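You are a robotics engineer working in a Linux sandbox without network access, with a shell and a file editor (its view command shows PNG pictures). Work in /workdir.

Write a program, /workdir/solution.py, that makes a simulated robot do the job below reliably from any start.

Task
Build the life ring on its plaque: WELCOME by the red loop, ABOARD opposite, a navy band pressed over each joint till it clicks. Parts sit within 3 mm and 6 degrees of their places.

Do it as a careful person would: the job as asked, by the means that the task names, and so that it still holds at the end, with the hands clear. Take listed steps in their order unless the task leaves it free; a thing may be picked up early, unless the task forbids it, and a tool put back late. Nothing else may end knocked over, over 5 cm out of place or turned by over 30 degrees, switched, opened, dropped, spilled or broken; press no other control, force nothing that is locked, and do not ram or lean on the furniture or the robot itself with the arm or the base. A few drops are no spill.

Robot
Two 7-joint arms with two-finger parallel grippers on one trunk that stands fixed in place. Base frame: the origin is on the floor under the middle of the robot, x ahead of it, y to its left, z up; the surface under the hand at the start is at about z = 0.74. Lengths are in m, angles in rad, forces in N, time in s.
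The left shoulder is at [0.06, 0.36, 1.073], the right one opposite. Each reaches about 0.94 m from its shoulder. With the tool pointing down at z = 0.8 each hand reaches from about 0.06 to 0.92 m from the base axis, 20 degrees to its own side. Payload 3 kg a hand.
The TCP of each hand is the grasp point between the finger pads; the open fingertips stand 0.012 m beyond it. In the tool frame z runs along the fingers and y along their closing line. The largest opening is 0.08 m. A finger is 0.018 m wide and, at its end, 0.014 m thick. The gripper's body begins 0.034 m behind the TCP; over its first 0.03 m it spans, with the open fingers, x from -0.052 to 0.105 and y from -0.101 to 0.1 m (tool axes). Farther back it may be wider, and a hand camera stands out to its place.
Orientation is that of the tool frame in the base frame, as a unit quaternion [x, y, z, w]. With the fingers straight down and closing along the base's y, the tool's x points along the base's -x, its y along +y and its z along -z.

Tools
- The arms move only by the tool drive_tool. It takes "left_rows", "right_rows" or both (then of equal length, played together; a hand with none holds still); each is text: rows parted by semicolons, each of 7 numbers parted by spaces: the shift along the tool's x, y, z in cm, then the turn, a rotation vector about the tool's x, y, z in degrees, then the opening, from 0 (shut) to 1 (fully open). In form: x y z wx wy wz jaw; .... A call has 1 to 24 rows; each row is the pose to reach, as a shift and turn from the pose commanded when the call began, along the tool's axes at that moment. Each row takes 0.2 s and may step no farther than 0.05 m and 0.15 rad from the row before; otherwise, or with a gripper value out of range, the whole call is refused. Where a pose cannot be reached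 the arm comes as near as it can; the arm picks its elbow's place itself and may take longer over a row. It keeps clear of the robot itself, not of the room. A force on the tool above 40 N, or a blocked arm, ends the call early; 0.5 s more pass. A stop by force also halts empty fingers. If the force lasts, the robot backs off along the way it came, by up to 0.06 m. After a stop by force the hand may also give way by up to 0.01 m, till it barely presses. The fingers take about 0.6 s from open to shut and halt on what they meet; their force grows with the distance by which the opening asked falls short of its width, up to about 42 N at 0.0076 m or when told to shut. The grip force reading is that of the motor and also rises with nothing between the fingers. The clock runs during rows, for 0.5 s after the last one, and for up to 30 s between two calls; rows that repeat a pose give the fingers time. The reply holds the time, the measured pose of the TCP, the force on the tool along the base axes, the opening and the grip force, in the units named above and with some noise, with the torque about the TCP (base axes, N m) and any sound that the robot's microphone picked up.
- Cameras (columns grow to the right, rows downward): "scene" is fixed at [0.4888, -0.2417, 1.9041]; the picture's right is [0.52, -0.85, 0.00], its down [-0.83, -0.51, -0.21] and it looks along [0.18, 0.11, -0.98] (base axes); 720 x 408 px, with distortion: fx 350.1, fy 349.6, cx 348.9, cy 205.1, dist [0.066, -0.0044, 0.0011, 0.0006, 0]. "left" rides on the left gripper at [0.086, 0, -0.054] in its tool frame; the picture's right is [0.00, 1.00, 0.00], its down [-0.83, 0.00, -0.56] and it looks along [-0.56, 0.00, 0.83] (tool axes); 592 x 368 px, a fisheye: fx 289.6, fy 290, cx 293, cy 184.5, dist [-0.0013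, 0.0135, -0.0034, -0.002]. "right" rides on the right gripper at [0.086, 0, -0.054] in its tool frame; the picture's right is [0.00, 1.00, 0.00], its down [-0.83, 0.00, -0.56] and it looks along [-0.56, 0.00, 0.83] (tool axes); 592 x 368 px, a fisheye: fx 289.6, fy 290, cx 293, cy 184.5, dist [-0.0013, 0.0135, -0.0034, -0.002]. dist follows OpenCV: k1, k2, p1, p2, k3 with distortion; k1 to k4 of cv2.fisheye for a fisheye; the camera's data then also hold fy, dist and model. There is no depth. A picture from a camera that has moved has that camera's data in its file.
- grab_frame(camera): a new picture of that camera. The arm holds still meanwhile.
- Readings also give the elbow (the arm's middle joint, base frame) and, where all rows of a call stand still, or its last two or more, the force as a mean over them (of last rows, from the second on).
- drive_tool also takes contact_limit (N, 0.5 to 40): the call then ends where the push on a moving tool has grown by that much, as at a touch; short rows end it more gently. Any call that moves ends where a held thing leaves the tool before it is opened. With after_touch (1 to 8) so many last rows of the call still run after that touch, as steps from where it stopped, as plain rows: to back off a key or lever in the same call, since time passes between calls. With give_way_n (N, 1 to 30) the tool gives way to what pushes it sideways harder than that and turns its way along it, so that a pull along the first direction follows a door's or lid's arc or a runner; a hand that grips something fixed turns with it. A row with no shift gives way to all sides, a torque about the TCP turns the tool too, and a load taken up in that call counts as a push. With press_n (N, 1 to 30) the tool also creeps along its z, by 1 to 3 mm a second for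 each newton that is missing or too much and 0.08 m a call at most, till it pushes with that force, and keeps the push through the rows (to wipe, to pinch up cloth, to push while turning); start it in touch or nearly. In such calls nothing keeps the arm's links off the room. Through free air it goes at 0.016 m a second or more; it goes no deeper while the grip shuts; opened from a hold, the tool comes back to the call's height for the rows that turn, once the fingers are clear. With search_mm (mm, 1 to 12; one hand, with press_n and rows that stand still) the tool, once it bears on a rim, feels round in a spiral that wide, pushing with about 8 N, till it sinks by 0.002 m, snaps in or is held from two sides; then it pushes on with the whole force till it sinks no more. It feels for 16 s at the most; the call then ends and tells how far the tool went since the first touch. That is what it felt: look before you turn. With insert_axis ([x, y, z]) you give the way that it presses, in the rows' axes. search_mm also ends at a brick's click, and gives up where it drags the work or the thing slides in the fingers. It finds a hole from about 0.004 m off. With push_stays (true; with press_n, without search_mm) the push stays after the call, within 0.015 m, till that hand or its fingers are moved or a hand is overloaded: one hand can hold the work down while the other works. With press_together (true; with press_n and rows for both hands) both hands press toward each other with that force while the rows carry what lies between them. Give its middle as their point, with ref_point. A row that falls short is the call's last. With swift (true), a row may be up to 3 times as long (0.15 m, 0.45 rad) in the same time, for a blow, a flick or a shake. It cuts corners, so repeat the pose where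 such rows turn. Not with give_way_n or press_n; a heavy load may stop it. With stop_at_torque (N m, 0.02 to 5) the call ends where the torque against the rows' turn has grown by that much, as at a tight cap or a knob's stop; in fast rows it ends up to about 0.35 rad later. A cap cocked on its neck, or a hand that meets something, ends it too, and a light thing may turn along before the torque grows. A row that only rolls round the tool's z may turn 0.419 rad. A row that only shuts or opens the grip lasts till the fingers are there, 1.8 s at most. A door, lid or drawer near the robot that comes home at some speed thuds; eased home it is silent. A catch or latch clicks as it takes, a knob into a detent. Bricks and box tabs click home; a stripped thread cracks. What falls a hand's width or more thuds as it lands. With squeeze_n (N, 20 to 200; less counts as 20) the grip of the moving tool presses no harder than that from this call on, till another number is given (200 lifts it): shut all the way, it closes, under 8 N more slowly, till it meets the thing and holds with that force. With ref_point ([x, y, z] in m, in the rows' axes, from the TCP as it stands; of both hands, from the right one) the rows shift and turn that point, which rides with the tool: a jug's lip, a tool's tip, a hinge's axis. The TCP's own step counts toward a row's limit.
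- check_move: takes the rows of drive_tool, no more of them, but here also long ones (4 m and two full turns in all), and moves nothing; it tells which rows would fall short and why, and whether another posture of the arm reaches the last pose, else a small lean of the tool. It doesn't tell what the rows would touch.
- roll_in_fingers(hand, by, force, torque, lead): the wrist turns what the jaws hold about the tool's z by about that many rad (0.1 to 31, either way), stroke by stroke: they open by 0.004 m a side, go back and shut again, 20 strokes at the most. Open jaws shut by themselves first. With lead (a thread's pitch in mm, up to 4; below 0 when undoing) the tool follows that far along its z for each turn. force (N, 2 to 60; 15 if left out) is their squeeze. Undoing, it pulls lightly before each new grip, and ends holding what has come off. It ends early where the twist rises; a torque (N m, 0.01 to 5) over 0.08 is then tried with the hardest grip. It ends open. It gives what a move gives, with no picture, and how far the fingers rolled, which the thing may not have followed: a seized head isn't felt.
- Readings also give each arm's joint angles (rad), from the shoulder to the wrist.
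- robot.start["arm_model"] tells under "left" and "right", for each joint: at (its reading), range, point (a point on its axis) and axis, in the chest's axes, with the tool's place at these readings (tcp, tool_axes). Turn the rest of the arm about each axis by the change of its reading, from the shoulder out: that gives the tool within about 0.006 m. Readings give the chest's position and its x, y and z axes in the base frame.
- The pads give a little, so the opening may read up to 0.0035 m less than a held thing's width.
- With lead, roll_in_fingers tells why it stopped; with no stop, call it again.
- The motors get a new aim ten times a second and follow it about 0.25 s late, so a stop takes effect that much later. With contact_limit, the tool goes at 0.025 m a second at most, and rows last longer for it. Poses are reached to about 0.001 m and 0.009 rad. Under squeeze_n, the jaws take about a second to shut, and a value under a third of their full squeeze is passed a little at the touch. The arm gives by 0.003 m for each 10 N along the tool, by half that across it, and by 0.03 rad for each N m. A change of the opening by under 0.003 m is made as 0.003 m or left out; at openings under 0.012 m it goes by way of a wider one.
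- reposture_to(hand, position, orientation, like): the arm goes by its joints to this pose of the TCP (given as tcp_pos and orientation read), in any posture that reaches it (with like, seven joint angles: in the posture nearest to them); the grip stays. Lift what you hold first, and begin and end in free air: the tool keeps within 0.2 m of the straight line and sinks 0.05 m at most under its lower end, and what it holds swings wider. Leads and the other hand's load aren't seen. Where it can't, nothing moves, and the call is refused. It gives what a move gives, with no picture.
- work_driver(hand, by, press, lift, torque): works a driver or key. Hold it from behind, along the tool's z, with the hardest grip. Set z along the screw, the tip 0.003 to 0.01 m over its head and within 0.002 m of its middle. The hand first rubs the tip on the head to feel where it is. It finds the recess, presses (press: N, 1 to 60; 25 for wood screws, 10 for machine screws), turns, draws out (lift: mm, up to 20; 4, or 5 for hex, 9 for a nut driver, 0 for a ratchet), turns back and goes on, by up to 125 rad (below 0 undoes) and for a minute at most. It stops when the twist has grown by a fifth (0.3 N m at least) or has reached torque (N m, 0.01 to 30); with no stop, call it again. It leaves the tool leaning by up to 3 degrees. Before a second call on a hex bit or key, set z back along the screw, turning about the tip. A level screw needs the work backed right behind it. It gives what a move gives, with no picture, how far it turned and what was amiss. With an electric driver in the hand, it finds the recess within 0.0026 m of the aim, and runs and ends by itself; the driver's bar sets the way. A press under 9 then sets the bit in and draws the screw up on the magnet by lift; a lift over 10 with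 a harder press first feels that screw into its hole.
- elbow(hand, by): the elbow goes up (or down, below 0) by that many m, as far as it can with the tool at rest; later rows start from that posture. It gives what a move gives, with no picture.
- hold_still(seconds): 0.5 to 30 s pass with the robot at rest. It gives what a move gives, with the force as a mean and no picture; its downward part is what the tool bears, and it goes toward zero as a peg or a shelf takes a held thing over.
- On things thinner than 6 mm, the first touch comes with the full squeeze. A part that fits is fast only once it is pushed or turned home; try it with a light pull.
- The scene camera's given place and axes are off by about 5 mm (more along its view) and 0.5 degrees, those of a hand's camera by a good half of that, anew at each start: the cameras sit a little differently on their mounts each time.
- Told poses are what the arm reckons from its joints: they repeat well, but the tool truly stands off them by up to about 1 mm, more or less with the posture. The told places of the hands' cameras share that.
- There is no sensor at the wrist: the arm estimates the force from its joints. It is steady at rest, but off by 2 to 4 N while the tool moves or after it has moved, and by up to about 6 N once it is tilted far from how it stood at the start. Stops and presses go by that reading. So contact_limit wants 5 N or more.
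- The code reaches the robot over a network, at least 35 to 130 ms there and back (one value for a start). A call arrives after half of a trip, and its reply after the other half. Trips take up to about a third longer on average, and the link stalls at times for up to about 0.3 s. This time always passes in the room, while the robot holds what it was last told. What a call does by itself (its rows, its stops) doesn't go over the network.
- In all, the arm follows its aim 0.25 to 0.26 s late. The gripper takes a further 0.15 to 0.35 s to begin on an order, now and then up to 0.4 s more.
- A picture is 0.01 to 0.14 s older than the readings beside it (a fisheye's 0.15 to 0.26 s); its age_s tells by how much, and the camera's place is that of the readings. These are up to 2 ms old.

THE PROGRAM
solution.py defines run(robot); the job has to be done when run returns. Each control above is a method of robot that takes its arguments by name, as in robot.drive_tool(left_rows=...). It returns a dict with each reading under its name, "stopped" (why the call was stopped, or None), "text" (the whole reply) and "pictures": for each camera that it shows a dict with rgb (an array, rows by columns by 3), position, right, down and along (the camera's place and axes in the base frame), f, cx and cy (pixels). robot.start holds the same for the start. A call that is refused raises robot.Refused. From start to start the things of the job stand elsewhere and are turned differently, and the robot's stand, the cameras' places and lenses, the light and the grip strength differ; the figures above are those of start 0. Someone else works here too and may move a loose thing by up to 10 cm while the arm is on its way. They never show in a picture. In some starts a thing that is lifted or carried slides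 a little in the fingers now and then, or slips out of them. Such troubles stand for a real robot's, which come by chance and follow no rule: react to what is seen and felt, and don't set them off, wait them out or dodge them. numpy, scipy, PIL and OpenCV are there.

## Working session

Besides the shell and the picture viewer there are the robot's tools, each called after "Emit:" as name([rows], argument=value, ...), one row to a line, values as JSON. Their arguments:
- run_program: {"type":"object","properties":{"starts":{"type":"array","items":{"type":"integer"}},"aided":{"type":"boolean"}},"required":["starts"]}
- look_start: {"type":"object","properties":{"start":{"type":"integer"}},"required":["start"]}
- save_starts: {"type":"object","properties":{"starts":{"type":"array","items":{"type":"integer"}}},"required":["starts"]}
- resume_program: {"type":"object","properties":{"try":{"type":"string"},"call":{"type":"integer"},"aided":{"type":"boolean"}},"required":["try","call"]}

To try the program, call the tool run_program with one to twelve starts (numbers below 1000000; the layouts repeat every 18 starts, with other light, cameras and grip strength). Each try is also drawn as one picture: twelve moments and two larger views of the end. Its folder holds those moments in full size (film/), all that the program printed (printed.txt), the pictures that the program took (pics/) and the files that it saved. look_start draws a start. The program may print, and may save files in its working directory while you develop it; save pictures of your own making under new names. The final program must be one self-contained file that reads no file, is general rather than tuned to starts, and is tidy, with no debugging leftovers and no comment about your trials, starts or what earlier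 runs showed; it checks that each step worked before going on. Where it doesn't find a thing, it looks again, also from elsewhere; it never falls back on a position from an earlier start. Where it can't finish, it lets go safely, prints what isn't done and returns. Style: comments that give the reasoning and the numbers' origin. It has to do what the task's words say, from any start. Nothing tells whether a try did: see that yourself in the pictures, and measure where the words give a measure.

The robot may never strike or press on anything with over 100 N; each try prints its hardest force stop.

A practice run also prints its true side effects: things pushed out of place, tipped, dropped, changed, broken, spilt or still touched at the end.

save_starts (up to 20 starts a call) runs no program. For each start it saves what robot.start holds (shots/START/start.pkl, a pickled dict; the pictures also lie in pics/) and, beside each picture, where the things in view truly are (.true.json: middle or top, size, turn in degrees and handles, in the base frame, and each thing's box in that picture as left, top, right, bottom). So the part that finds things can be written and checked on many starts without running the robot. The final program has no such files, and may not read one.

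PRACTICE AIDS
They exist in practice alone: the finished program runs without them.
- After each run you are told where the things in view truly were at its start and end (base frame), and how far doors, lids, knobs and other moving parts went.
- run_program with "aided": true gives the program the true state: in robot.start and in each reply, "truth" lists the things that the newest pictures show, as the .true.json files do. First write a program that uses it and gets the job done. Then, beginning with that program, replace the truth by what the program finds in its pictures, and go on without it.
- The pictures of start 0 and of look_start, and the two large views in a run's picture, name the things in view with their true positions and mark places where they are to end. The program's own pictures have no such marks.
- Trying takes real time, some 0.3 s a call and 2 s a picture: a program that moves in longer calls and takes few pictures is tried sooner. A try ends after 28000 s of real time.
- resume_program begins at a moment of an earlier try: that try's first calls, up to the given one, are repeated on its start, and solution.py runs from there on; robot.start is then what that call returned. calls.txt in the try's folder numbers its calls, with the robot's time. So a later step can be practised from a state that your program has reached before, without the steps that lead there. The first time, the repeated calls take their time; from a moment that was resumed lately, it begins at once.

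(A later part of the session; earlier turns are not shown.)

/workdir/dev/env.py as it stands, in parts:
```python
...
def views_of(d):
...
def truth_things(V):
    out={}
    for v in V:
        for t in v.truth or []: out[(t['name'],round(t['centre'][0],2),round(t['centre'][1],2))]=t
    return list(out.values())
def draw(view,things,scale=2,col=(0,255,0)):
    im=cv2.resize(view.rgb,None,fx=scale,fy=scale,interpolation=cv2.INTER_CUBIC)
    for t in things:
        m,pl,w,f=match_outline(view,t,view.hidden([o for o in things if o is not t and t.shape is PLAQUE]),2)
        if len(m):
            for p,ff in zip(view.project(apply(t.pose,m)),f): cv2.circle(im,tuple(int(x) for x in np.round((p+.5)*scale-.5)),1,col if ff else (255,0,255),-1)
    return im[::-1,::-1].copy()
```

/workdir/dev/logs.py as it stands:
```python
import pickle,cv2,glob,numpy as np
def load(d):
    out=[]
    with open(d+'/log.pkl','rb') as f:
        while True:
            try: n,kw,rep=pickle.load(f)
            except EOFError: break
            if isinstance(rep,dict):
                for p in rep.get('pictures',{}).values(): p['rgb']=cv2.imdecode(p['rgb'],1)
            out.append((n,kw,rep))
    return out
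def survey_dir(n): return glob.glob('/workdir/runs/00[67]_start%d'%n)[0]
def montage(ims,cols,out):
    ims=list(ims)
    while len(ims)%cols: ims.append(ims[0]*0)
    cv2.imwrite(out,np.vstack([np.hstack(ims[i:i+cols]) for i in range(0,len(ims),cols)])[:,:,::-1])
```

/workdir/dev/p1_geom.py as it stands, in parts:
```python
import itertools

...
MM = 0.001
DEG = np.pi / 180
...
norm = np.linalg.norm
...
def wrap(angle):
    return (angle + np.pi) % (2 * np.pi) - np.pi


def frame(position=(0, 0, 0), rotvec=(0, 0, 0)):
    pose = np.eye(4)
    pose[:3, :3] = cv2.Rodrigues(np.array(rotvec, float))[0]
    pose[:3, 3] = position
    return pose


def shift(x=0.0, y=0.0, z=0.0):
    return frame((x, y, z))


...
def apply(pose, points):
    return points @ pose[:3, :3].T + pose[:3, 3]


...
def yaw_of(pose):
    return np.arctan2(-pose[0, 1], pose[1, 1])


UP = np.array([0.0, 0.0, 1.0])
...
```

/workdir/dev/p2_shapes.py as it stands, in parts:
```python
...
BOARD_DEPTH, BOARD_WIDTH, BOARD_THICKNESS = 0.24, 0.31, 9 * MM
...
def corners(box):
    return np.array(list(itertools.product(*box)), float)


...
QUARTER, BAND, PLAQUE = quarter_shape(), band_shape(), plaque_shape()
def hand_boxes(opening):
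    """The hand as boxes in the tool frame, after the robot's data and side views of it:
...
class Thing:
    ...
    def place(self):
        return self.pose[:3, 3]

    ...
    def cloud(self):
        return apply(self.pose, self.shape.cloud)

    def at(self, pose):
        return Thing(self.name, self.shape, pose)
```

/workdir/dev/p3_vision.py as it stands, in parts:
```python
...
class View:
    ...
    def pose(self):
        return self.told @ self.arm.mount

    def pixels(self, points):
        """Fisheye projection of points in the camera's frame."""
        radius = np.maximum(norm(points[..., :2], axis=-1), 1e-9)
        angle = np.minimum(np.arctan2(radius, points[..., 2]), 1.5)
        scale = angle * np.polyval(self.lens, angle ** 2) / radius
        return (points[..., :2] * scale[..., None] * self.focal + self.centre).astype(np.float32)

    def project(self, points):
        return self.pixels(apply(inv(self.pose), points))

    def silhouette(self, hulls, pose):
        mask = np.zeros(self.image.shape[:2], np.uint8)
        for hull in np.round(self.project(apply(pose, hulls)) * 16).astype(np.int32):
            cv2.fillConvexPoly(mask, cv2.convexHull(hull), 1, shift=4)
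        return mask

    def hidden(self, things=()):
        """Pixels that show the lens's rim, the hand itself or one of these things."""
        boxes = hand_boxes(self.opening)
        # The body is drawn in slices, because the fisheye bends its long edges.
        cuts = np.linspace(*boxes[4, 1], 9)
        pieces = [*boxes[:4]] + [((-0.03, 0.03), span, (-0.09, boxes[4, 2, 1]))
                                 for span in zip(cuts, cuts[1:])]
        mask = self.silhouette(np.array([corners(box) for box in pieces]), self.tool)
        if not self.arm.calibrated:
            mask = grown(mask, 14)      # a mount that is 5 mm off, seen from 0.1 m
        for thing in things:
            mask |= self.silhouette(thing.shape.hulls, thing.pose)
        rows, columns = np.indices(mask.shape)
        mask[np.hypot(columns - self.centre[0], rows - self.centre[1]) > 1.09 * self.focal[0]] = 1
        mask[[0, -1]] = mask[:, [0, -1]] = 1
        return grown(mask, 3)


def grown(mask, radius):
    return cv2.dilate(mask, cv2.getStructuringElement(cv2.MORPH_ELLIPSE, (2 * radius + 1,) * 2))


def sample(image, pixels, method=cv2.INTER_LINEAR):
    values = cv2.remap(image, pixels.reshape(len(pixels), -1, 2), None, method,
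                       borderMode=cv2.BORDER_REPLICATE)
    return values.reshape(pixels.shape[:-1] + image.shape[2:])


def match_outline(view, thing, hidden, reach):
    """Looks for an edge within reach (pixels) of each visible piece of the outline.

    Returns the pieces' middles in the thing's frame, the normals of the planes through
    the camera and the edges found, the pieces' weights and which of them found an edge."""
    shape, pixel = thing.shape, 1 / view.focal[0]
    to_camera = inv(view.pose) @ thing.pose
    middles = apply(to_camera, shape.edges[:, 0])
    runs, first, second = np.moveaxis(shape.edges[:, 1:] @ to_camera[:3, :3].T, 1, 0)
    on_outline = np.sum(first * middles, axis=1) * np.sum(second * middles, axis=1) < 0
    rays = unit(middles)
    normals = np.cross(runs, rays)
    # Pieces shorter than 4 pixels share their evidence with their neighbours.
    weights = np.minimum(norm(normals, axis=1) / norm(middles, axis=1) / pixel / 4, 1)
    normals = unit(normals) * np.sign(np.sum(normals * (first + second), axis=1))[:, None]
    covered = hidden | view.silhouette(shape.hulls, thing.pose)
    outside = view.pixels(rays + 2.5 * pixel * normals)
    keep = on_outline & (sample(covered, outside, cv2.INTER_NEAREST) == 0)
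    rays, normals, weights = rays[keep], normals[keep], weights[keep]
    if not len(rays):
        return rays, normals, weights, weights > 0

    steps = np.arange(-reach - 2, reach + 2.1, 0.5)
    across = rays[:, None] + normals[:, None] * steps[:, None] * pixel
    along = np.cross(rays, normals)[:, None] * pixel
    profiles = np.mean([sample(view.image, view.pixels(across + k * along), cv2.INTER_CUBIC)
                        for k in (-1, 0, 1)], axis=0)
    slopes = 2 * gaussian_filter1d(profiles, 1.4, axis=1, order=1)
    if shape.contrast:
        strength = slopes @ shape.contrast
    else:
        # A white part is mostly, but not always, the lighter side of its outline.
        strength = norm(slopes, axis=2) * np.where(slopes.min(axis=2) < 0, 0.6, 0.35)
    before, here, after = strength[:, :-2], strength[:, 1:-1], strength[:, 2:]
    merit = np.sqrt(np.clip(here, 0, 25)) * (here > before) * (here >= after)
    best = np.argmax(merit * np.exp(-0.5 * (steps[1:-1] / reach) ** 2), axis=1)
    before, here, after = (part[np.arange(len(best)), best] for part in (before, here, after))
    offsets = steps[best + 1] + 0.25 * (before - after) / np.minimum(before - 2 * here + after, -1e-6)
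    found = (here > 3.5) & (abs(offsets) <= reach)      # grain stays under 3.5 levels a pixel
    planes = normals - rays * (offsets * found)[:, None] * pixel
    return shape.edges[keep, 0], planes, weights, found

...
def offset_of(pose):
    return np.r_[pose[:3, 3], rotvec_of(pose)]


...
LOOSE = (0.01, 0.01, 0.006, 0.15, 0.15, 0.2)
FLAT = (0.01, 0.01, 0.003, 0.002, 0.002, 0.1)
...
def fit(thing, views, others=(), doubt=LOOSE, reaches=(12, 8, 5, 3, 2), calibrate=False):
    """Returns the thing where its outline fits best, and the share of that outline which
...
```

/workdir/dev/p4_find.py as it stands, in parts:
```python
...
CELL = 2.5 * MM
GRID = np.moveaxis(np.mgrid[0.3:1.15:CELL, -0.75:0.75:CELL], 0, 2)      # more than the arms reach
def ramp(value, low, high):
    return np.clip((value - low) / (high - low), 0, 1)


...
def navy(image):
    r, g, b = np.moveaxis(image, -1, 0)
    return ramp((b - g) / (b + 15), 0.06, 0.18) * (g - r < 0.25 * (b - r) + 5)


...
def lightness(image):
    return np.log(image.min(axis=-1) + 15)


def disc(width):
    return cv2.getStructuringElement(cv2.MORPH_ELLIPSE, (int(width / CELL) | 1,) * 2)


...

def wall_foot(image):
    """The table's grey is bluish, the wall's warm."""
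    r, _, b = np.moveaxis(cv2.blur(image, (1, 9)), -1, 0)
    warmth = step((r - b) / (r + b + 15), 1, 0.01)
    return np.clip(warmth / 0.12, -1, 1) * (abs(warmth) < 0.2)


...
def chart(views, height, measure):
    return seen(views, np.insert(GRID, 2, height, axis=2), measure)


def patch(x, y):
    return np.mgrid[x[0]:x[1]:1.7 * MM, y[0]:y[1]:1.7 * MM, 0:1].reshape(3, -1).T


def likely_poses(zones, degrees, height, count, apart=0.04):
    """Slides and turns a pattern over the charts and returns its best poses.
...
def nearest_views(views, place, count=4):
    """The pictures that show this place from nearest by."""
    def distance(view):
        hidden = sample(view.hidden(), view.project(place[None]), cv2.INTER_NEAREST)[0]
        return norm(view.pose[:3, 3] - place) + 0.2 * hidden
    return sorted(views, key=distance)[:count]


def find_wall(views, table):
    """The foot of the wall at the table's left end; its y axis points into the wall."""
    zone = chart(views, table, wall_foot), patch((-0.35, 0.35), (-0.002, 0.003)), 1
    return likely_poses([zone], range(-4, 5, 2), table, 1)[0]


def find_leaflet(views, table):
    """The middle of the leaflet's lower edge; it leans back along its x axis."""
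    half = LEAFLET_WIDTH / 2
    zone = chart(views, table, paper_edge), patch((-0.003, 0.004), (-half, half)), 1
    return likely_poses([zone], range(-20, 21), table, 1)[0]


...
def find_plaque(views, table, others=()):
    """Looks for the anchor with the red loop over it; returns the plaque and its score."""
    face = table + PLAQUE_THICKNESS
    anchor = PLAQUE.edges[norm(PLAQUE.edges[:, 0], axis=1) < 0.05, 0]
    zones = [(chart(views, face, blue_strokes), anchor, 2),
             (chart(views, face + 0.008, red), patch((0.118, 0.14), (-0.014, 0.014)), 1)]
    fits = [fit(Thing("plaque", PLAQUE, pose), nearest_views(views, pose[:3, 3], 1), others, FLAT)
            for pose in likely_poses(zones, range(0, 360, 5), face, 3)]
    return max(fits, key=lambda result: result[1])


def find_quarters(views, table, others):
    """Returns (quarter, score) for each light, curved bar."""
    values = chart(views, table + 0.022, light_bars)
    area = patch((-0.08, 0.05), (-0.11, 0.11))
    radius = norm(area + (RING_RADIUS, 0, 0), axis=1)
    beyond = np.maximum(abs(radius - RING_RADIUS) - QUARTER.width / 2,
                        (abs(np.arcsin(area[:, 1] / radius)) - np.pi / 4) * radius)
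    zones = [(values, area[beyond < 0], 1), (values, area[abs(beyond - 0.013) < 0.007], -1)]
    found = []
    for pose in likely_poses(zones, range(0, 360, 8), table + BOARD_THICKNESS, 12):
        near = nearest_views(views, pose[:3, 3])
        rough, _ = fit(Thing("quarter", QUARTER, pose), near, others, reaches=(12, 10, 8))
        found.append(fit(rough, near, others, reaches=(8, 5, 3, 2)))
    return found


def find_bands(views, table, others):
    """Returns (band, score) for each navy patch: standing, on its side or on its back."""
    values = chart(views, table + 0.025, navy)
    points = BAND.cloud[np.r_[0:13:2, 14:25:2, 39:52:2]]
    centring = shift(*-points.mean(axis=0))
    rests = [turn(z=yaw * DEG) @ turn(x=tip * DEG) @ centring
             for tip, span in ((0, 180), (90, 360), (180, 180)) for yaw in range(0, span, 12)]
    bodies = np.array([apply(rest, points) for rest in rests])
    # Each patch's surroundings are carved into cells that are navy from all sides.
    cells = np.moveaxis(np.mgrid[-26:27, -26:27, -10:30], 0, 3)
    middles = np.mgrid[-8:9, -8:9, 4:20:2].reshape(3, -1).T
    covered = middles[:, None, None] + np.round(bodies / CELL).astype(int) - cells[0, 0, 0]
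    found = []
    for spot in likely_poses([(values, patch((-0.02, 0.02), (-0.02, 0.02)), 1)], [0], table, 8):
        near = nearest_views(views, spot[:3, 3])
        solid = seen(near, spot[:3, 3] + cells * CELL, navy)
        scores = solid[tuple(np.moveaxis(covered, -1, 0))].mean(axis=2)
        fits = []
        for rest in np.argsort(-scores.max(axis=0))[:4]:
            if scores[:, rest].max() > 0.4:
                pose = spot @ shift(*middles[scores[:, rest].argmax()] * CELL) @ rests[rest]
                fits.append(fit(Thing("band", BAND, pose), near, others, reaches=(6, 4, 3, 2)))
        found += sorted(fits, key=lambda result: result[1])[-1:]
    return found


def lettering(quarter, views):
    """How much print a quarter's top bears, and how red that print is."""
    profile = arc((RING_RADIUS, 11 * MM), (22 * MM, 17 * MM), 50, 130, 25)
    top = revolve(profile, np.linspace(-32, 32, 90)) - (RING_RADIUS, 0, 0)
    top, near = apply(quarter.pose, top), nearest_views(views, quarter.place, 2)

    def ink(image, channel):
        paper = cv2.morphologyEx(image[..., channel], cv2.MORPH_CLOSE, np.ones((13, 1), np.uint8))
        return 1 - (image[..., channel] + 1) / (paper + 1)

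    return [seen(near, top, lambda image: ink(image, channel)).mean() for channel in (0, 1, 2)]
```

```bash
cd /workdir && python3 - <<'EOF'
s=open('dev/p4_find.py').read()
s=s.replace('''    zone = chart(views, table, wall_foot), patch((-0.35, 0.35), (-0.002, 0.003)), 1
''','''    values = chart(views, table, wall_foot) * (GRID[..., 1] > 0)
    zone = values, patch((-0.35, 0.35), (-0.002, 0.003)), 1
''')
s=s.replace('''    zone = chart(views, table, paper_edge), patch((-0.003, 0.004), (-half, half)), 1
    return likely_poses([zone], range(-20, 21), table, 1)[0]
''','''    edges = chart(views, table, paper_edge)
    line = patch((-0.003, 0.004), (-half - 0.05, half + 0.05))
    within = abs(line[:, 1]) < half
    zones = [(edges, line[within], 1), (np.maximum(edges, 0), line[~within], -0.3),
             (chart(views, table, print_on_paper), patch((0.03, 0.12), (-half, half)), 1)]
    return likely_poses(zones, range(-20, 21), table, 1)[0]
''')
s=s.replace('''def wall_foot(image):''','''def print_on_paper(image):
    return ramp(cv2.morphologyEx(lightness(image), cv2.MORPH_BLACKHAT, disc(0.02)), 0.1, 0.3)


def wall_foot(image):''')
open('dev/p4_find.py','w').write(s)
EOF
cat >> dev/env.py <<'EOF'
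def true_pose(t):
    c=np.array(t['centre'])
    if 'quarter' in t['name']: return frame((c[0],c[1],t['foot_top_z'][0]),(0,0,(t['yaw']+90)*DEG))@shift(0.0094)
    if 'band' in t['name']: return frame((c[0],c[1],t['foot_top_z'][0]),(0,0,(t['yaw']+45)*DEG))
    if 'plaque' in t['name']: return frame((c[0],c[1],0.754),(0,0,(t['yaw']+90)*DEG))@shift(-0.0185)
EOF
cat > tmp/t4.py <<'EOF'
exec(open('/workdir/dev/env.py').read())
cv2.setNumThreads(1)
for s in map(int,sys.argv[1:]):
    arms,V=views_of(survey_dir(s)); T=truth_things(V); t0=time.time()
    p,sc=find_plaque(V,0.74); tp=true_pose([t for t in T if t['name']=='round plaque'][0]); o='%2d'%s
    for a in arms.values():
        q,sc=fit(p.at(frame((*p.place[:2],0.754),(0,0,yaw_of(p.pose)))),[v for v in V if v.arm is a],(),FLAT,calibrate=True); a.calibrated=True
        o+=' | %.2f %s mount %s'%(sc,np.round((q.place-tp[:3,3])/MM,1),np.round(offset_of(a.mount)/MM,1))
    print(o)
    for kind,F in (('quarter',find_quarters(V,0.74,[])),('band',find_bands(V,0.74,[]))):
        o='   '; hit=set()
        for th,sc in F:
            t=min([t for t in T if kind in t['name']],key=lambda t:norm(t['centre']-th.place)); P=true_pose(t)
            e=norm(P[:2,3]-apply(th.pose,UP*0.015)[:2])/MM; da=wrap(yaw_of(th.pose)-yaw_of(P))/DEG
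            if kind=='band': da=(da+90)%180-90
            if e<25:
                o+=' [%.2f e%.0f a%.0f t%.0f/%d'%(sc,e,da,np.arccos(th.pose[2,2])/DEG,t['tilt'])
                if kind=='quarter': o+=' %s %s'%(t['name'][0],np.round(np.array(lettering(th,V))*100).astype(int))
                o+=']'
            else: o+=' %.2f'%sc
        print(o,'%.0fs'%(time.time()-t0),flush=True)
EOF
cat > tmp/par.sh <<'EOF'
export OMP_NUM_THREADS=1 OPENBLAS_NUM_THREADS=1; python3 $1 0 1 2 3 4 5 6 7 8 > /workdir/tmp/o1 2>&1 & python3 $1 9 10 11 12 13 14 15 16 17 >/workdir/tmp/o2 2>&1; wait; cat /workdir/tmp/o1 /workdir/tmp/o2
EOF
sh tmp/par.sh tmp/t3.py | sed -e 's/plaque.*leaflet/leaflet/' -e 's/board.*//'; sh tmp/par.sh tmp/t4.py
```

```text
 0 wall 0.528 -0 (width 1.127) leaflet [ 1. -1.] -1 
 1 wall 0.528 -0 (width 1.125) leaflet [9. 0.] -2 
 2 wall 0.623 -0 (width 1.125) leaflet [-1.  0.] 0 
 3 wall 0.530 -0 (width 1.125) leaflet [ 4. -6.] -1 
 4 wall 0.528 -0 (width 1.127) leaflet [11.  2.] 0 
 5 wall 0.627 -0 (width 1.130) leaflet [2. 0.] 1 
 6 wall 0.575 -0 (width 1.123) leaflet [ 5. -2.] 0 
 7 wall 0.578 -0 (width 1.123) leaflet [1. 0.] -1 
 8 wall 0.627 -0 (width 1.130) leaflet [5. 2.] -1 
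 9 wall 0.573 -0 (width 1.120) leaflet [ 1. -1.] 0 
10 wall 0.528 -0 (width 1.127) leaflet [ 0. -0.] 0 
11 wall 0.627 -0 (width 1.130) leaflet [5. 1.] 0 
12 wall 0.627 -0 (width 1.130) leaflet [7. 5.] -1 
13 wall 0.630 -0 (width 1.133) leaflet [1. 4.] -1 
14 wall 0.522 -0 (width 1.120) leaflet [1. 1.] 0 
15 wall 0.627 -0 (width 1.130) leaflet [10.  8.] 0 
16 wall 0.525 -0 (width 1.123) leaflet [ 4. -2.] 0 
17 wall 0.528 -0 (width 1.125) leaflet [ 6. -5.] -1 
 0 | 0.83 [-2.4 -2.4 -0.4] mount [-0.9 -2.6 -2.   1.1 -4.6  0.8] | 0.92 [-1.1 -0.2 -0.6] mount [ 3.2 -0.3 -0.9 -7.2 -0.1  2.5]
    [0.63 e7 a1 t21/0 p [0 0 0]] [0.61 e6 a-2 t22/0 w [2 2 1]] [0.92 e2 a-1 t2/0 a [3 6 7]] [0.98 e1 a-0 t1/0 p [0 0 0]] 0.60 0.52 0.55 [0.46 e20 a-178 t37/0 p [0 0 1]] 0.68 0.39 [0.99 e1 a0 t1/0 p [0 0 0]] 0.60 8s
    [0.95 e1 a1 t10/10] [0.95 e4 a-1 t1/0] [0.41 e2 a64 t87/10] [0.98 e0 a0 t0/0] 0.23 [0.90 e4 a-0 t3/0] 8s
 1 | 0.77 [ 1.7 -1.   1.5] mount [ 1.  -0.4  1.6  1.3 -6.3 -3.4] | 0.86 [-0.6  1.   0.1] mount [ 0.9  2.7  2.1 -1.7  1.4 -6.6]
    [0.97 e6 a1 t8/10 w [2 2 2]] [0.94 e2 a-1 t2/0 a [3 7 8]] [0.85 e4 a0 t1/0 p [0 0 0]] [0.58 e11 a2 t25/0 p [2 2 1]] 0.34 [0.97 e6 a1 t8/10 w [2 2 2]] [0.69 e14 a-9 t5/0 p [0 0 0]] [0.56 e22 a-21 t38/10 w [2 2 2]] 0.56 0.47 0.37 0.55 7s
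    [0.75 e4 a-2 t10/10] [0.88 e2 a1 t3/0] [0.36 e3 a29 t88/0] [0.92 e1 a-8 t91/90] 0.32 0.22 0.29 7s
 2 | 0.96 [-1.9 -1.7 -0.9] mount [-1.4 -0.6 -1.5 -6.7  4.2 -2.7] | 0.90 [-4.3  2.4 -0.4] mount [ 5.  -3.  -2.7  1.4  1.7  9.6]
    [0.96 e2 a0 t1/0 w [5 6 5]] [0.99 e2 a-0 t9/9 a [ 4 11 11]] [0.60 e4 a-1 t13/0 p [0 0 0]] [0.80 e3 a0 t6/0 p [0 0 0]] 0.55 0.58 0.51 0.67 0.55 0.31 0.64 0.30 7s
    [0.92 e2 a1 t9/10] [0.74 e4 a1 t8/10] [0.96 e2 a1 t9/10] [0.71 e4 a-6 t5/0] [0.39 e18 a69 t93/10] 7s
 3 | 0.94 [-0.4  0.6  1.1] mount [-2.3  0.7  1.8 -3.   1.4  1. ] | 0.94 [-1.7  1.4 -1.9] mount [  1.3  -1.5  -3.4  -1.    1.1 -10. ]
    [0.99 e1 a-0 t1/0 a [ 4 10 11]] [0.65 e4 a-3 t21/0 p [0 0 1]] [0.94 e2 a-0 t1/0 w [2 3 2]] [0.90 e1 a-1 t1/0 p [0 0 0]] 0.62 [0.65 e19 a-12 t27/0 p [0 0 0]] 0.65 [0.69 e19 a12 t0/0 p [1 1 1]] 0.66 0.27 0.53 0.23 8s
    [0.92 e1 a0 t10/10] [0.93 e1 a1 t10/10] [0.90 e1 a0 t1/0] [0.92 e1 a-1 t1/0] 0.21 0.24 0.33 0.17 8s
 4 | 0.85 [-0.5  0.8  1.3] mount [ 2.9 -1.8  0.4 -0.7  0.8  0.2] | 0.88 [-1.7  1.3  3.4] mount [-2.4  0.2  4.3 -3.9 -0.9 -8.7]
    [0.93 e2 a-0 t1/0 w [3 3 3]] [0.87 e1 a0 t1/0 a [3 9 9]] [0.96 e2 a1 t1/0 p [0 0 0]] [0.69 e11 a4 t11/0 p [0 0 0]] [0.96 e2 a1 t1/0 p [0 0 0]] 0.59 [0.66 e23 a16 t3/0 a [3 8 9]] [0.71 e21 a-13 t6/0 p [1 1 1]] 0.42 0.58 0.25 0.42 8s
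    [0.94 e2 a1 t10/10] [0.50 e4 a39 t93/0] [0.97 e2 a0 t1/0] [0.98 e2 a0 t1/0] 0.25 [0.54 e12 a-73 t86/0] 0.44 8s
 5 | 0.95 [ 0.3 -0.9 -1.3] mount [-2.5  0.3 -1.4 -0.9  1.2 -4.2] | 0.87 [-0.5  1.8  0. ] mount [-0.5 -2.3 -1.3 -4.3  2.9  3.2]
    [0.98 e1 a0 t1/0 a [3 8 8]] [0.88 e2 a-0 t1/0 p [0 0 0]] [0.98 e2 a-0 t1/0 w [3 3 3]] [0.92 e1 a0 t1/0 p [0 0 0]] 0.40 0.47 0.62 0.59 0.24 0.62 0.62 0.69 7s
    [0.79 e4 a1 t10/10] [0.36 e2 a13 t85/10] [0.94 e1 a-0 t9/10] [0.55 e2 a-57 t88/0] 0.29 7s
 6 | 0.89 [ 0.4 -0.9  0.9] mount [ 0.4  0.3  1.4 -5.4  8.1 -8.4] | 0.85 [-4.1 -3.3  0.6] mount [-2.1 -5.9 -3.2 -5.3 -4.9 10.7]
    [0.60 e8 a-3 t16/0 w [1 1 1]] [0.83 e3 a-1 t8/9 p [0 0 0]] [0.77 e6 a3 t1/0 a [2 6 6]] [0.76 e6 a0 t7/0 p [0 0 0]] 0.62 [0.65 e22 a-14 t3/0 p [2 2 1]] [0.60 e8 a-3 t16/0 w [1 1 1]] 0.49 [0.83 e3 a-1 t8/9 p [0 0 0]] 0.35 [0.83 e3 a-1 t8/9 p [0 0 0]] 0.55 7s
    [0.44 e4 a1 t9/10] [0.30 e10 a-50 t87/10] [0.94 e2 a-1 t1/0] [0.92 e2 a1 t10/10] 0.32 0.33 7s
 7 | 0.93 [ 1.3 -1.4  0.6] mount [ 0.3 -1.3 -0.3 -4.8 -1.8 -2.4] | 0.92 [ 1.4  1.4 -3.3] mount [ 1.9  0.8 -3.5 -5.5  2.1 -2.9]
    [0.60 e4 a1 t25/0 p [0 0 0]] [0.98 e1 a0 t1/0 a [4 9 9]] [0.93 e2 a-0 t2/0 w [4 4 4]] [0.59 e4 a2 t23/0 p [1 1 1]] 0.76 [0.59 e4 a2 t23/0 p [1 1 1]] 0.53 0.54 0.49 0.42 0.18 0.63 7s
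    [0.97 e1 a-0 t1/0] [0.45 e4 a55 t10/0] [0.48 e4 a46 t96/0] [0.38 e5 a-81 t92/0] 0.22 0.19 0.42 7s
 8 | 0.93 [-0.4 -2.9  0.3] mount [ 0.6 -0.5  0.3  3.9  1.1 -7.9] | 0.92 [ 0.4 -0.9  0.1] mount [ 1.1  1.2  1.1 -0.4 -5.4  3.6]
    [0.68 e2 a-4 t27/0 w [3 3 3]] [0.65 e3 a-2 t24/0 a [3 7 7]] [0.95 e2 a-1 t4/0 p [0 0 0]] 0.52 [0.93 e2 a-0 t4/0 p [0 0 0]] 0.59 0.62 [0.45 e24 a9 t28/0 w [4 4 5]] 0.47 0.61 0.31 [0.46 e23 a-14 t30/0 p [1 1 1]] 8s
    [0.96 e2 a0 t9/10] [0.99 e2 a-0 t0/0] [0.42 e4 a-23 t88/0] [0.38 e8 a4 t6/0] 0.21 [0.38 e11 a87 t88/10] 8s
 9 | 0.94 [ 1.6  0.2 -0.7] mount [ 0.8  1.5  0.1 -2.7  1.1 -1.4] | 0.94 [ 0.6  1.8 -2. ] mount [ 2.5  1.6 -1.3 -2.2 -1.1 -3.3]
    [0.77 e5 a1 t9/0 p [0 0 0]] [0.97 e1 a0 t1/0 a [4 8 9]] [0.97 e1 a0 t0/0 w [3 3 3]] [0.97 e2 a-1 t1/0 p [0 0 0]] 0.70 0.64 0.35 0.57 0.40 0.68 0.12 [0.90 e4 a0 t8/0 p [0 0 0]] 9s
    [1.00 e1 a1 t1/0] [0.93 e2 a0 t11/10] [0.95 e1 a0 t0/0] [0.97 e2 a0 t1/0] 0.32 0.20 0.39 0.30 9s
10 | 0.92 [-2.7 -2.8 -0.1] mount [-1.8 -1.  -0.8 -5.9 -1.7 -0.2] | 0.92 [-0.4  0.5 -0.1] mount [ 0.4  2.9  2.1 -0.   1.7 -5.2]
    [0.85 e2 a-0 t7/8 w [3 4 4]] [0.85 e0 a-0 t2/0 p [0 0 0]] [0.56 e2 a0 t16/0 p [0 0 0]] [0.93 e1 a-0 t1/0 a [ 4 10 11]] 0.42 0.51 0.59 0.60 0.54 0.21 [0.33 e15 a-159 t42/0 p [1 1 1]] 0.61 7s
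    [0.90 e1 a0 t11/10] [0.82 e3 a0 t9/10] [0.38 e0 a-64 t87/0] [0.92 e0 a0 t1/0] 7s
11 | 0.82 [-2.1  0.7  1.4] mount [-0.   0.4  2.   0.3  5.3 -1.8] | 0.70 [-3.3 -0.3  0.1] mount [ 1.3 -2.3 -1.3 -3.4  5.6  6.4]
    [0.55 e4 a-1 t23/0 p [0 0 0]] [0.88 e2 a-0 t6/7 w [1 1 1]] [0.88 e2 a0 t2/0 p [0 0 0]] [0.90 e2 a-0 t1/0 a [2 7 7]] 0.58 0.59 [0.83 e1 a-0 t7/7 w [1 1 1]] 0.41 [0.48 e11 a-8 t20/0 p [0 0 0]] 0.54 0.47 0.49 7s
    [0.76 e1 a-0 t3/0] [0.41 e4 a44 t86/10] [0.47 e4 a-7 t85/0] [0.73 e3 a-1 t3/0] [0.41 e10 a17 t84/0] 7s
12 | 0.90 [ 0.4 -2.8  0.4] mount [-3.2 -3.2 -1.5 -1.2 -1.8  0.4] | 0.91 [ 0.8  1.3 -0.1] mount [-1.8 -2.4 -1.3 -1.7  3.5  3.5]
    [0.98 e1 a1 t1/0 p [0 0 0]] [0.91 e5 a-0 t2/0 a [3 8 9]] [0.60 e5 a-1 t24/0 p [1 1 1]] [0.89 e5 a-1 t1/0 w [3 3 3]] 0.57 [0.53 e14 a19 t17/0 p [0 0 0]] 0.36 0.27 0.49 [0.49 e24 a-18 t30/0 p [1 1 1]] 0.22 0.61 8s
    [0.96 e3 a0 t1/0] [0.84 e4 a-1 t10/10] [0.89 e4 a-0 t2/0] [0.81 e1 a1 t10/10] 0.28 0.23 0.52 8s
13 | 0.92 [-0.7 -0.1  1.3] mount [-0.5  0.5  1.9 -4.8 -4.3 -2.7] | 0.79 [-2.6 -0.6 -0.7] mount [ 0.9  0.5 -0.5 -4.5 -4.6  2. ]
    [0.54 e9 a-8 t21/0 p [0 0 0]] [0.91 e2 a1 t0/0 a [3 7 7]] [0.84 e3 a-0 t2/0 p [0 0 0]] [0.81 e7 a2 t1/0 w [2 2 2]] [0.64 e20 a-15 t2/0 p [1 1 1]] 0.41 0.44 0.25 0.74 0.59 0.34 0.43 8s
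    [0.93 e1 a0 t8/10] [0.92 e1 a-0 t1/0] [0.87 e1 a-0 t1/0] [0.33 e5 a-58 t87/0] 0.16 0.33 0.28 [0.42 e9 a-84 t89/0] 8s
14 | 0.71 [-2.2 -0.8  0.3] mount [-2.1 -1.3 -0.4 -5.   2.7 -1.6] | 0.85 [ 1.7 -1.1 -1. ] mount [-0.6  2.4  0.5  4.  -1.7 -3. ]
    [0.99 e3 a-1 t2/0 a [ 4  9 10]] [0.63 e5 a-1 t23/0 p [0 0 0]] [0.84 e4 a0 t0/0 w [4 4 4]] [0.66 e9 a0 t6/0 p [0 0 0]] 0.43 0.53 [0.61 e5 a-0 t25/0 p [0 0 0]] 0.53 [0.61 e13 a8 t8/0 w [4 4 3]] 0.35 0.66 0.72 7s
    [0.93 e1 a-0 t1/0] [0.76 e2 a1 t4/0] [0.91 e2 a-0 t1/0] [0.73 e3 a0 t9/10] [0.42 e4 a61 t88/0] 0.41 7s
15 | 0.91 [0.7 1.8 2. ] mount [ 2.  -2.7  0.8 -6.6  0.6  1.8] | 0.89 [-1.5  2.2 -0.4] mount [ 3.4  0.3 -0.  -0.7  1.3  2.5]
    [0.61 e9 a2 t18/0 p [0 0 0]] [0.88 e3 a-1 t1/0 p [0 0 0]] [0.90 e3 a1 t7/7 w [2 2 2]] [0.59 e6 a-2 t22/0 a [2 4 5]] 0.47 0.38 [0.42 e20 a-179 t37/0 p [1 1 1]] 0.51 0.41 0.36 [0.54 e16 a-10 t13/0 p [1 1 2]] 0.62 8s
    [0.93 e1 a0 t1/0] 0.17 [0.67 e4 a4 t3/0] [0.93 e3 a-1 t1/0] [0.71 e2 a-2 t2/0] 0.32 0.23 0.31 8s
16 | 0.87 [-3.3  1.  -0.5] mount [ 0.1 -1.5 -1.4 -0.6  2.3  0.6] | 0.86 [ 0.7 -0.1  0.3] mount [-2.9 -1.9 -1.  -3.2  0.7  3.8]
    [0.99 e3 a-0 t7/7 p [0 0 0]] [0.86 e4 a0 t10/0 w [2 2 2]] [0.92 e1 a0 t3/0 a [3 7 8]] [0.60 e5 a2 t25/0 p [0 1 1]] 0.57 [0.79 e12 a-10 t7/7 p [0 0 0]] [0.76 e11 a6 t7/7 p [0 0 0]] 0.59 0.66 0.37 0.44 0.38 9s
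    [0.98 e2 a-1 t1/0] [0.99 e1 a-0 t1/0] [0.39 e2 a-31 t86/0] [0.91 e0 a-1 t1/0] 0.32 0.38 0.22 [0.98 e2 a-0 t1/0] 9s
17 | 0.86 [-6.2 -1.5  1.9] mount [ 4.  -4.8 -1.  -5.1 -2.9  3.9] | 0.76 [-2.7  0.5 -0.4] mount [-0.1 -0.7 -0.8 -4.   4.6 -9.1]
    [0.94 e0 a0 t6/7 w [1 1 1]] [0.56 e5 a-2 t28/0 a [2 6 6]] [0.89 e3 a0 t4/0 p [0 0 0]] [0.59 e14 a-10 t22/0 p [0 0 0]] 0.62 0.38 [0.70 e17 a-5 t6/0 p [0 0 0]] 0.53 0.56 [0.80 e2 a1 t6/0 p [0 0 0]] 0.38 0.48 8s
    0.10 [0.97 e3 a-0 t10/10] 0.22 [0.91 e4 a1 t1/0] 0.30 0.19 [0.92 e1 a1 t10/10] 0.14 8s
```

```bash
cd /workdir && cat >> dev/env.py <<'EOF'
def crop(view,things,place,half=70,scale=3):
    im=draw(view,things,scale)[::-1,::-1]; c=view.project(place[None])[0]*scale
    return cv2.getRectSubPix(np.ascontiguousarray(im),(2*half*scale,2*half*scale),(float(c[0]),float(c[1])))[::-1,::-1].copy()
def calibrated_views(s):
    arms,V=views_of(survey_dir(s)); p,sc=find_plaque(V,0.74)
    for a in arms.values():
        fit(p.at(frame((*p.place[:2],0.754),(0,0,yaw_of(p.pose)))),[v for v in V if v.arm is a],(),FLAT,calibrate=True); a.calibrated=True
    return arms,V,p
EOF
cat > tmp/t5.py <<'EOF'
exec(open('/workdir/dev/env.py').read())
ims=[]
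for s,i in ((0,0),(8,1),(14,3)):
    arms,V,p=calibrated_views(s)
    th,sc=find_quarters(V,0.74,[])[i]; print(th.place,sc)
    ims+=[crop(v,[th],th.place) for v in nearest_views(V,th.place)]
montage(ims,4,'tmp/a.png')
EOF
python3 tmp/t5.py
```

```text
[ 0.88212367 -0.37635321  0.75023423] 0.6331718968763375
[0.51579498 0.5113293  0.75690596] 0.646527977084826
[ 0.77389904 -0.47358205  0.74482727] 0.6550859230071306
```

View /workdir/tmp/a.png

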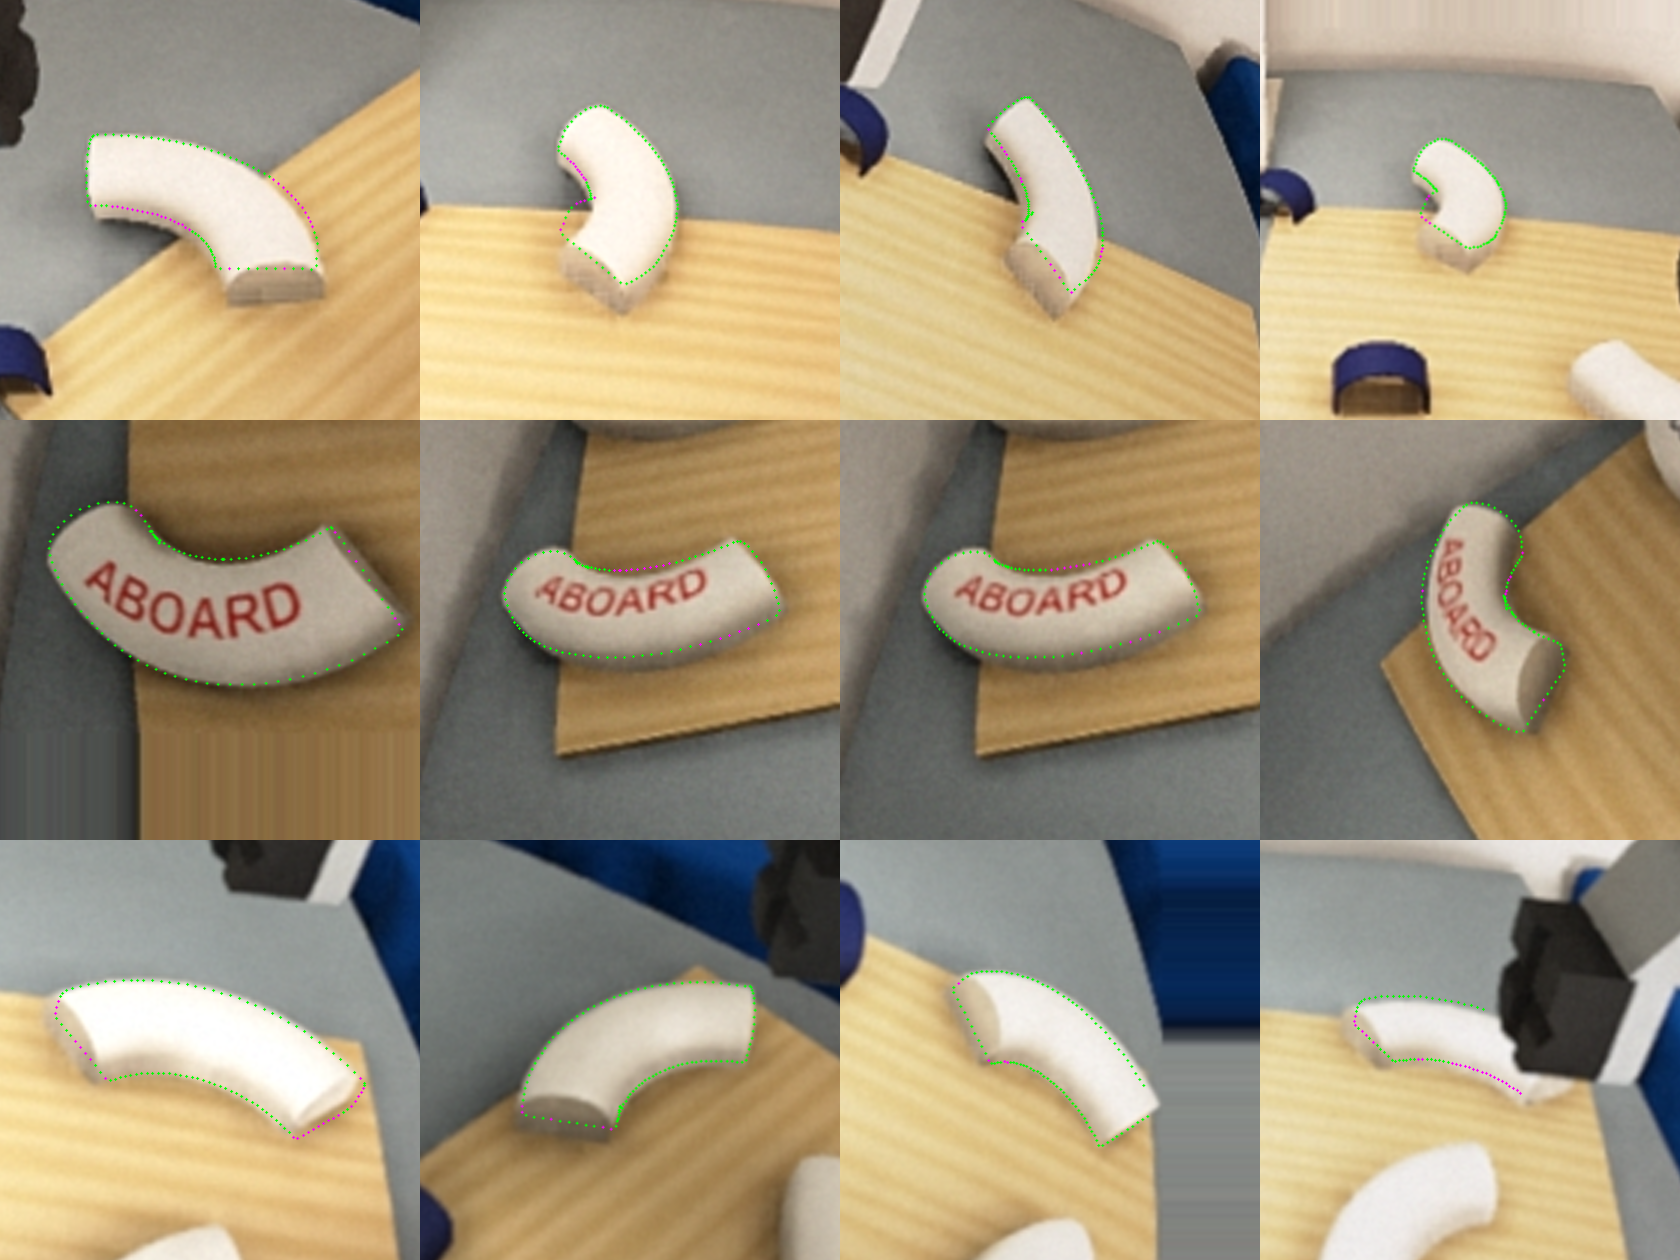

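```bash
cd /workdir && python3 - <<'EOF'
s=open('dev/p3_vision.py').read()
s=s.replace('''    on_outline = np.sum(first * middles, axis=1) * np.sum(second * middles, axis=1) < 0
''','''    facing = [np.sum(face * middles, axis=1) < 0 for face in (first, second)]
    crease = facing[0] & facing[1] & (np.sum(first * second, axis=1) < 0.3) & (not shape.contrast)
''')
s=s.replace('''    covered = hidden | view.silhouette(shape.hulls, thing.pose)
    outside = view.pixels(rays + 2.5 * pixel * normals)
    keep = on_outline & (sample(covered, outside, cv2.INTER_NEAREST) == 0)
''','''    outside = view.pixels(rays + 2.5 * pixel * normals)
    on_outline = (facing[0] != facing[1]) & ~marked(view.silhouette(shape.hulls, thing.pose), outside)
    keep = (on_outline | crease) & ~marked(hidden, outside)
''')
s=s.replace('''        # A white part is mostly, but not always, the lighter side of its outline.
        strength = norm(slopes, axis=2) * np.where(slopes.min(axis=2) < 0, 0.6, 0.35)
''','''        # A white part is shaded toward its foot, so a change of hue says more than one of
        # light; and it is mostly, but not always, the lighter side of its outline.
        light = slopes.mean(axis=2, keepdims=True)
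        strength = norm(0.45 * light + 1.3 * (slopes - light), axis=2)
        strength *= np.where((slopes.min(axis=2) < 0) | crease[keep, None], 1, 0.6)
''')
s=s.replace('''def match_outline(''','''def marked(mask, pixels):
    return sample(mask, pixels, cv2.INTER_NEAREST) > 0


def match_outline(''')
# cache the hand mask
old=s[s.index("    def hidden(self, things=()):"):s.index("def grown(")]
new='''    @functools.cached_property
    def hand(self):
        """Pixels that show the hand itself or the lens's rim."""
        boxes = hand_boxes(self.opening)
        # The body is drawn in slices, because the fisheye bends its long edges.
        cuts = np.linspace(*boxes[4, 1], 9)
        pieces = [*boxes[:4]] + [((-0.03, 0.03), span, (-0.09, boxes[4, 2, 1]))
                                 for span in zip(cuts, cuts[1:])]
        mask = self.silhouette(np.array([corners(box) for box in pieces]), self.tool)
        if not self.arm.calibrated:
            mask = grown(mask, 12)      # a mount that is 4 mm off, seen from 0.1 m
        rows, columns = np.indices(mask.shape)
        mask[np.hypot(columns - self.centre[0], rows - self.centre[1]) > 1.09 * self.focal[0]] = 1
        mask[[0, -1]] = mask[:, [0, -1]] = 1
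        return grown(mask, 3)

    def hidden(self, things):
        masks = [grown(self.silhouette(thing.shape.hulls, thing.pose), 3) for thing in things]
        return np.max([self.hand, *masks], axis=0)


'''
s=s.replace(old,new)
open('dev/p3_vision.py','w').write(s)
s=open('dev/p1_geom.py').read().replace("import itertools","import functools\nimport itertools"); open('dev/p1_geom.py','w').write(s)

s=open('dev/p4_find.py').read()
s=s.replace('''        weight = (1 - sample(view.hidden(), pixels, cv2.INTER_NEAREST)) \\
            * ramp(norm(points - view.pose[:3, 3], axis=-1), 0.75, 0.3) ** 2
''','''        nearness = ramp(norm(points - view.pose[:3, 3], axis=-1), 0.75, 0.3)
        weight = nearness ** 2 * ~marked(view.hand, pixels)
''')
s=s.replace("hidden = sample(view.hidden(), view.project(place[None]), cv2.INTER_NEAREST)[0]","hidden = marked(view.hand, view.project(place[None]))[0]")
s=s.replace('''        rough, _ = fit(Thing("quarter", QUARTER, pose), near, others, reaches=(12, 10, 8))
        found.append(fit(rough, near, others, reaches=(8, 5, 3, 2)))
''','''        level, _ = fit(Thing("quarter", QUARTER, pose), near, others, FLAT, (12, 10, 7, 5))
        found.append(best_of(fit(level, near, others, LOOSE, reaches)
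                             for reaches in ((4, 3, 2), (10, 7, 5, 3, 2))))
''').replace("table + BOARD_THICKNESS, 12)","table + BOARD_THICKNESS, 8, 0.06)")
s=s.replace("    return max(fits, key=lambda result: result[1])\n","    return best_of(fits)\n")
s=s.replace('''def find_wall(''','''def best_of(fits):
    return max(fits, key=lambda result: result[1])


def find_wall(''')
old=s[s.index("        fits = []\n        for rest in"):s.index("def lettering")]
new='''        if scores.max() < 0.5:
            continue
        # Of the poses that lie within those cells, the true one also covers them.
        poses = [spot @ shift(*middles[best] * CELL) @ rest
                 for best, rest in zip(scores.argmax(axis=0), rests)]
        gains = [(navy(view.image) - 0.4) * (1 - view.hand) for view in near]
        poses.sort(key=lambda pose: -sum(gain[view.silhouette(BAND.hulls, pose) > 0].sum()
                                         for view, gain in zip(near, gains)))
        found.append(best_of(fit(Thing("band", BAND, pose), near, others, LOOSE, (7, 5, 4, 3, 2))
                             for pose in poses[:4]))
    return found


'''
s=s.replace(old,new).replace("points = BAND.cloud[np.r_[0:13:2, 14:25:2, 39:52:2]]","points = BAND.cloud[np.r_[0:13:2, 14:25:2, 39:52:2]] * (0.93, 0.75, 0.95)")
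open('dev/p4_find.py','w').write(s)
s=open('tmp/t4.py').read().replace("    print(o)\n","").replace("o='   '","o='%2d'%s").replace("o+=' [%.2f e%.0f a%.0f t%.0f/%d'%(sc,e,da,","o+=' [%.2f e%.0f t%.0f/%d'%(sc,e,").replace("np.round(np.array(lettering(th,V))*100).astype(int))","' '.join('%.0f'%(1000*x) for x in lettering(th,V)[:2]))")
open('tmp/t4.py','w').write(s)
EOF
sh tmp/par.sh tmp/t4.py
```

```text
 0 [0.98 e1 t1/0 p 2 2] [0.93 e4 t1/0 w 23 23] [0.96 e2 t2/0 a 26 62] [0.99 e1 t2/0 p 2 2] 0.36 0.51 0.52 0.54 8s
 0 [0.96 e1 t10/10] [0.96 e4 t2/0] [0.85 e2 t9/10] [0.98 e0 t0/0] 0.32 [0.97 e4 t2/0] 8s
 1 [0.98 e6 t7/10 w 22 23] [0.85 e4 t1/0 p 2 2] [0.94 e3 t2/0 a 25 70] [0.87 e5 t1/0 p 4 4] 0.39 0.50 0.50 0.44 8s
 1 [0.83 e5 t9/10] [0.88 e2 t3/0] [0.78 e4 t1/0] [0.88 e1 t90/90] 0.35 0.20 0.32 8s
 2 [0.96 e2 t0/0 w 55 56] [1.00 e2 t9/9 a 45 108] [0.71 e2 t4/0 p 3 3] [0.81 e3 t4/0 p 2 3] 0.49 0.53 0.55 0.20 6s
 2 [0.92 e2 t9/10] [0.73 e5 t8/10] [0.96 e2 t9/10] [0.69 e4 t4/0] [0.44 e18 t167/10] 6s
 3 [0.98 e1 t1/0 a 43 102] [0.87 e1 t1/0 p 2 2] [0.96 e2 t1/0 w 24 25] [0.91 e1 t1/0 p 2 2] 0.59 0.23 0.48 0.35 7s
 3 [0.92 e1 t10/10] [0.95 e1 t1/0] [0.91 e1 t10/10] [0.90 e1 t1/0] 0.25 0.29 0.35 7s
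 4 [0.93 e2 t2/0 w 31 33] [0.86 e1 t1/0 a 30 86] [0.95 e2 t1/0 p 2 2] [0.85 e3 t0/0 p 1 1] 0.46 0.30 [0.64 e23 t3/0 p 24 22] 0.50 7s
 4 [0.93 e3 t10/10] [0.92 e2 t1/0] [0.97 e2 t1/0] [0.99 e2 t1/0] 0.15 [0.99 e2 t1/0] 0.41 7s
 5 [0.99 e1 t1/0 a 33 77] [0.89 e1 t4/0 p 2 2] [1.00 e2 t1/0 w 31 32] [0.97 e1 t3/0 p 1 2] 0.38 0.68 0.28 0.37 7s
 5 [0.81 e4 t10/10] [0.86 e1 t11/10] [0.95 e1 t9/10] [0.99 e2 t0/0] 0.22 0.24 7s
 6 [0.76 e3 t7/9 p 2 2] [0.91 e3 t1/0 w 10 11] [0.97 e2 t2/0 a 26 66] [0.82 e6 t0/0 p 3 3] 0.51 0.35 0.23 0.43 7s
 6 [0.59 e8 t10/10] [0.63 e6 t11/10] [0.94 e2 t1/0] [0.92 e2 t10/10] 0.34 0.36 7s
 7 [0.97 e1 t1/0 a 38 85] [0.94 e1 t1/0 p 3 3] [0.94 e2 t2/0 w 41 43] [0.96 e1 t1/0 p 4 4] 0.72 0.39 0.26 0.40 7s
 7 [0.98 e1 t1/0] [0.91 e2 t1/0] [0.83 e2 t3/0] [0.99 e2 t1/0] 0.22 0.45 0.20 7s
 8 [1.00 e2 t1/0 w 43 45] [0.99 e2 t1/0 a 37 83] [0.99 e2 t1/0 p 3 4] 0.60 [0.99 e2 t1/0 p 3 3] 0.57 0.61 0.20 8s
 8 [0.95 e2 t9/10] [0.99 e2 t0/0] [0.97 e2 t2/0] [0.95 e2 t0/0] 8s
 9 [0.98 e2 t1/0 p 2 2] [0.98 e1 t1/0 a 36 82] [0.97 e1 t0/0 w 29 30] [0.99 e2 t2/0 p 3 3] 0.71 0.37 0.15 0.49 7s
 9 [1.00 e1 t0/0] [0.94 e2 t11/10] [0.96 e1 t0/0] [0.97 e2 t1/0] 0.21 0.18 0.26 0.38 7s
10 [0.83 e2 t7/8 w 33 37] [0.83 e0 t1/0 p 1 2] [0.97 e0 t1/0 p 2 2] [0.95 e1 t2/0 a 36 105] 0.53 0.30 0.26 0.38 7s
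10 [0.90 e1 t11/10] [0.85 e3 t10/10] [0.90 e3 t3/0] [0.92 e0 t1/0] 7s
11 [0.88 e1 t3/0 p 2 2] [0.88 e3 t6/7 w 11 12] [0.91 e2 t2/0 p 2 2] [0.90 e2 t4/0 a 22 68] 0.48 0.28 0.45 0.41 8s
11 [0.76 e1 t3/0] [0.82 e3 t4/10] [0.79 e3 t1/0] [0.84 e0 t1/0] [0.84 e0 t1/0] 8s
12 [0.99 e2 t1/0 p 2 2] [0.93 e5 t1/0 a 29 80] [0.99 e2 t2/0 p 2 2] [0.90 e5 t1/0 w 28 29] 0.38 0.42 0.49 0.32 8s
12 [0.96 e3 t1/0] [0.95 e4 t10/10] [0.89 e4 t2/0] [0.82 e1 t10/10] 0.23 0.21 0.39 8s
13 [0.86 e0 t2/0 p 1 1] [0.88 e1 t2/0 a 29 67] [0.87 e5 t1/0 w 17 17] [0.85 e3 t2/0 p 2 1] 0.40 0.37 0.54 0.34 8s
13 [0.93 e1 t1/0] [0.93 e1 t8/10] [0.87 e1 t2/0] [0.82 e1 t3/0] 0.22 0.33 8s
14 [0.84 e4 t1/0 w 39 40] [0.96 e2 t3/0 a 38 93] [0.86 e1 t1/0 p 2 2] [0.87 e1 t1/0 p 2 2] 0.36 0.43 0.35 0.21 8s
14 [0.79 e2 t4/0] [0.91 e1 t1/0] [0.91 e2 t1/0] [0.72 e3 t9/10] [0.92 e2 t1/0] 0.40 8s
15 [0.86 e4 t2/0 p 3 3] [0.87 e2 t3/0 p 1 2] [0.90 e3 t7/7 w 21 21] [0.97 e2 t1/0 a 18 57] 0.45 0.44 0.51 0.53 8s
15 0.22 [0.72 e5 t2/0] [0.94 e1 t1/0] [0.95 e2 t1/0] [0.67 e3 t2/0] 0.31 0.27 0.29 8s
16 [1.00 e3 t7/7 p 4 4] [0.97 e2 t1/0 w 20 21] [0.95 e1 t1/0 a 28 74] [0.98 e1 t0/0 p 2 3] 0.33 0.52 0.33 0.63 8s
16 [0.98 e2 t1/0] [0.99 e1 t1/0] [0.98 e0 t2/0] [0.90 e1 t1/0] 0.21 0.61 0.24 8s
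17 [0.95 e1 t7/7 w 13 13] [0.98 e2 t1/0 a 33 79] [0.85 e3 t2/0 p 3 2] [0.95 e5 t1/0 p 3 3] 0.34 0.33 0.35 0.37 8s
17 0.37 [0.97 e4 t10/10] [0.92 e4 t0/0] 0.36 0.27 0.16 [0.92 e1 t10/10] 0.17 8s
```

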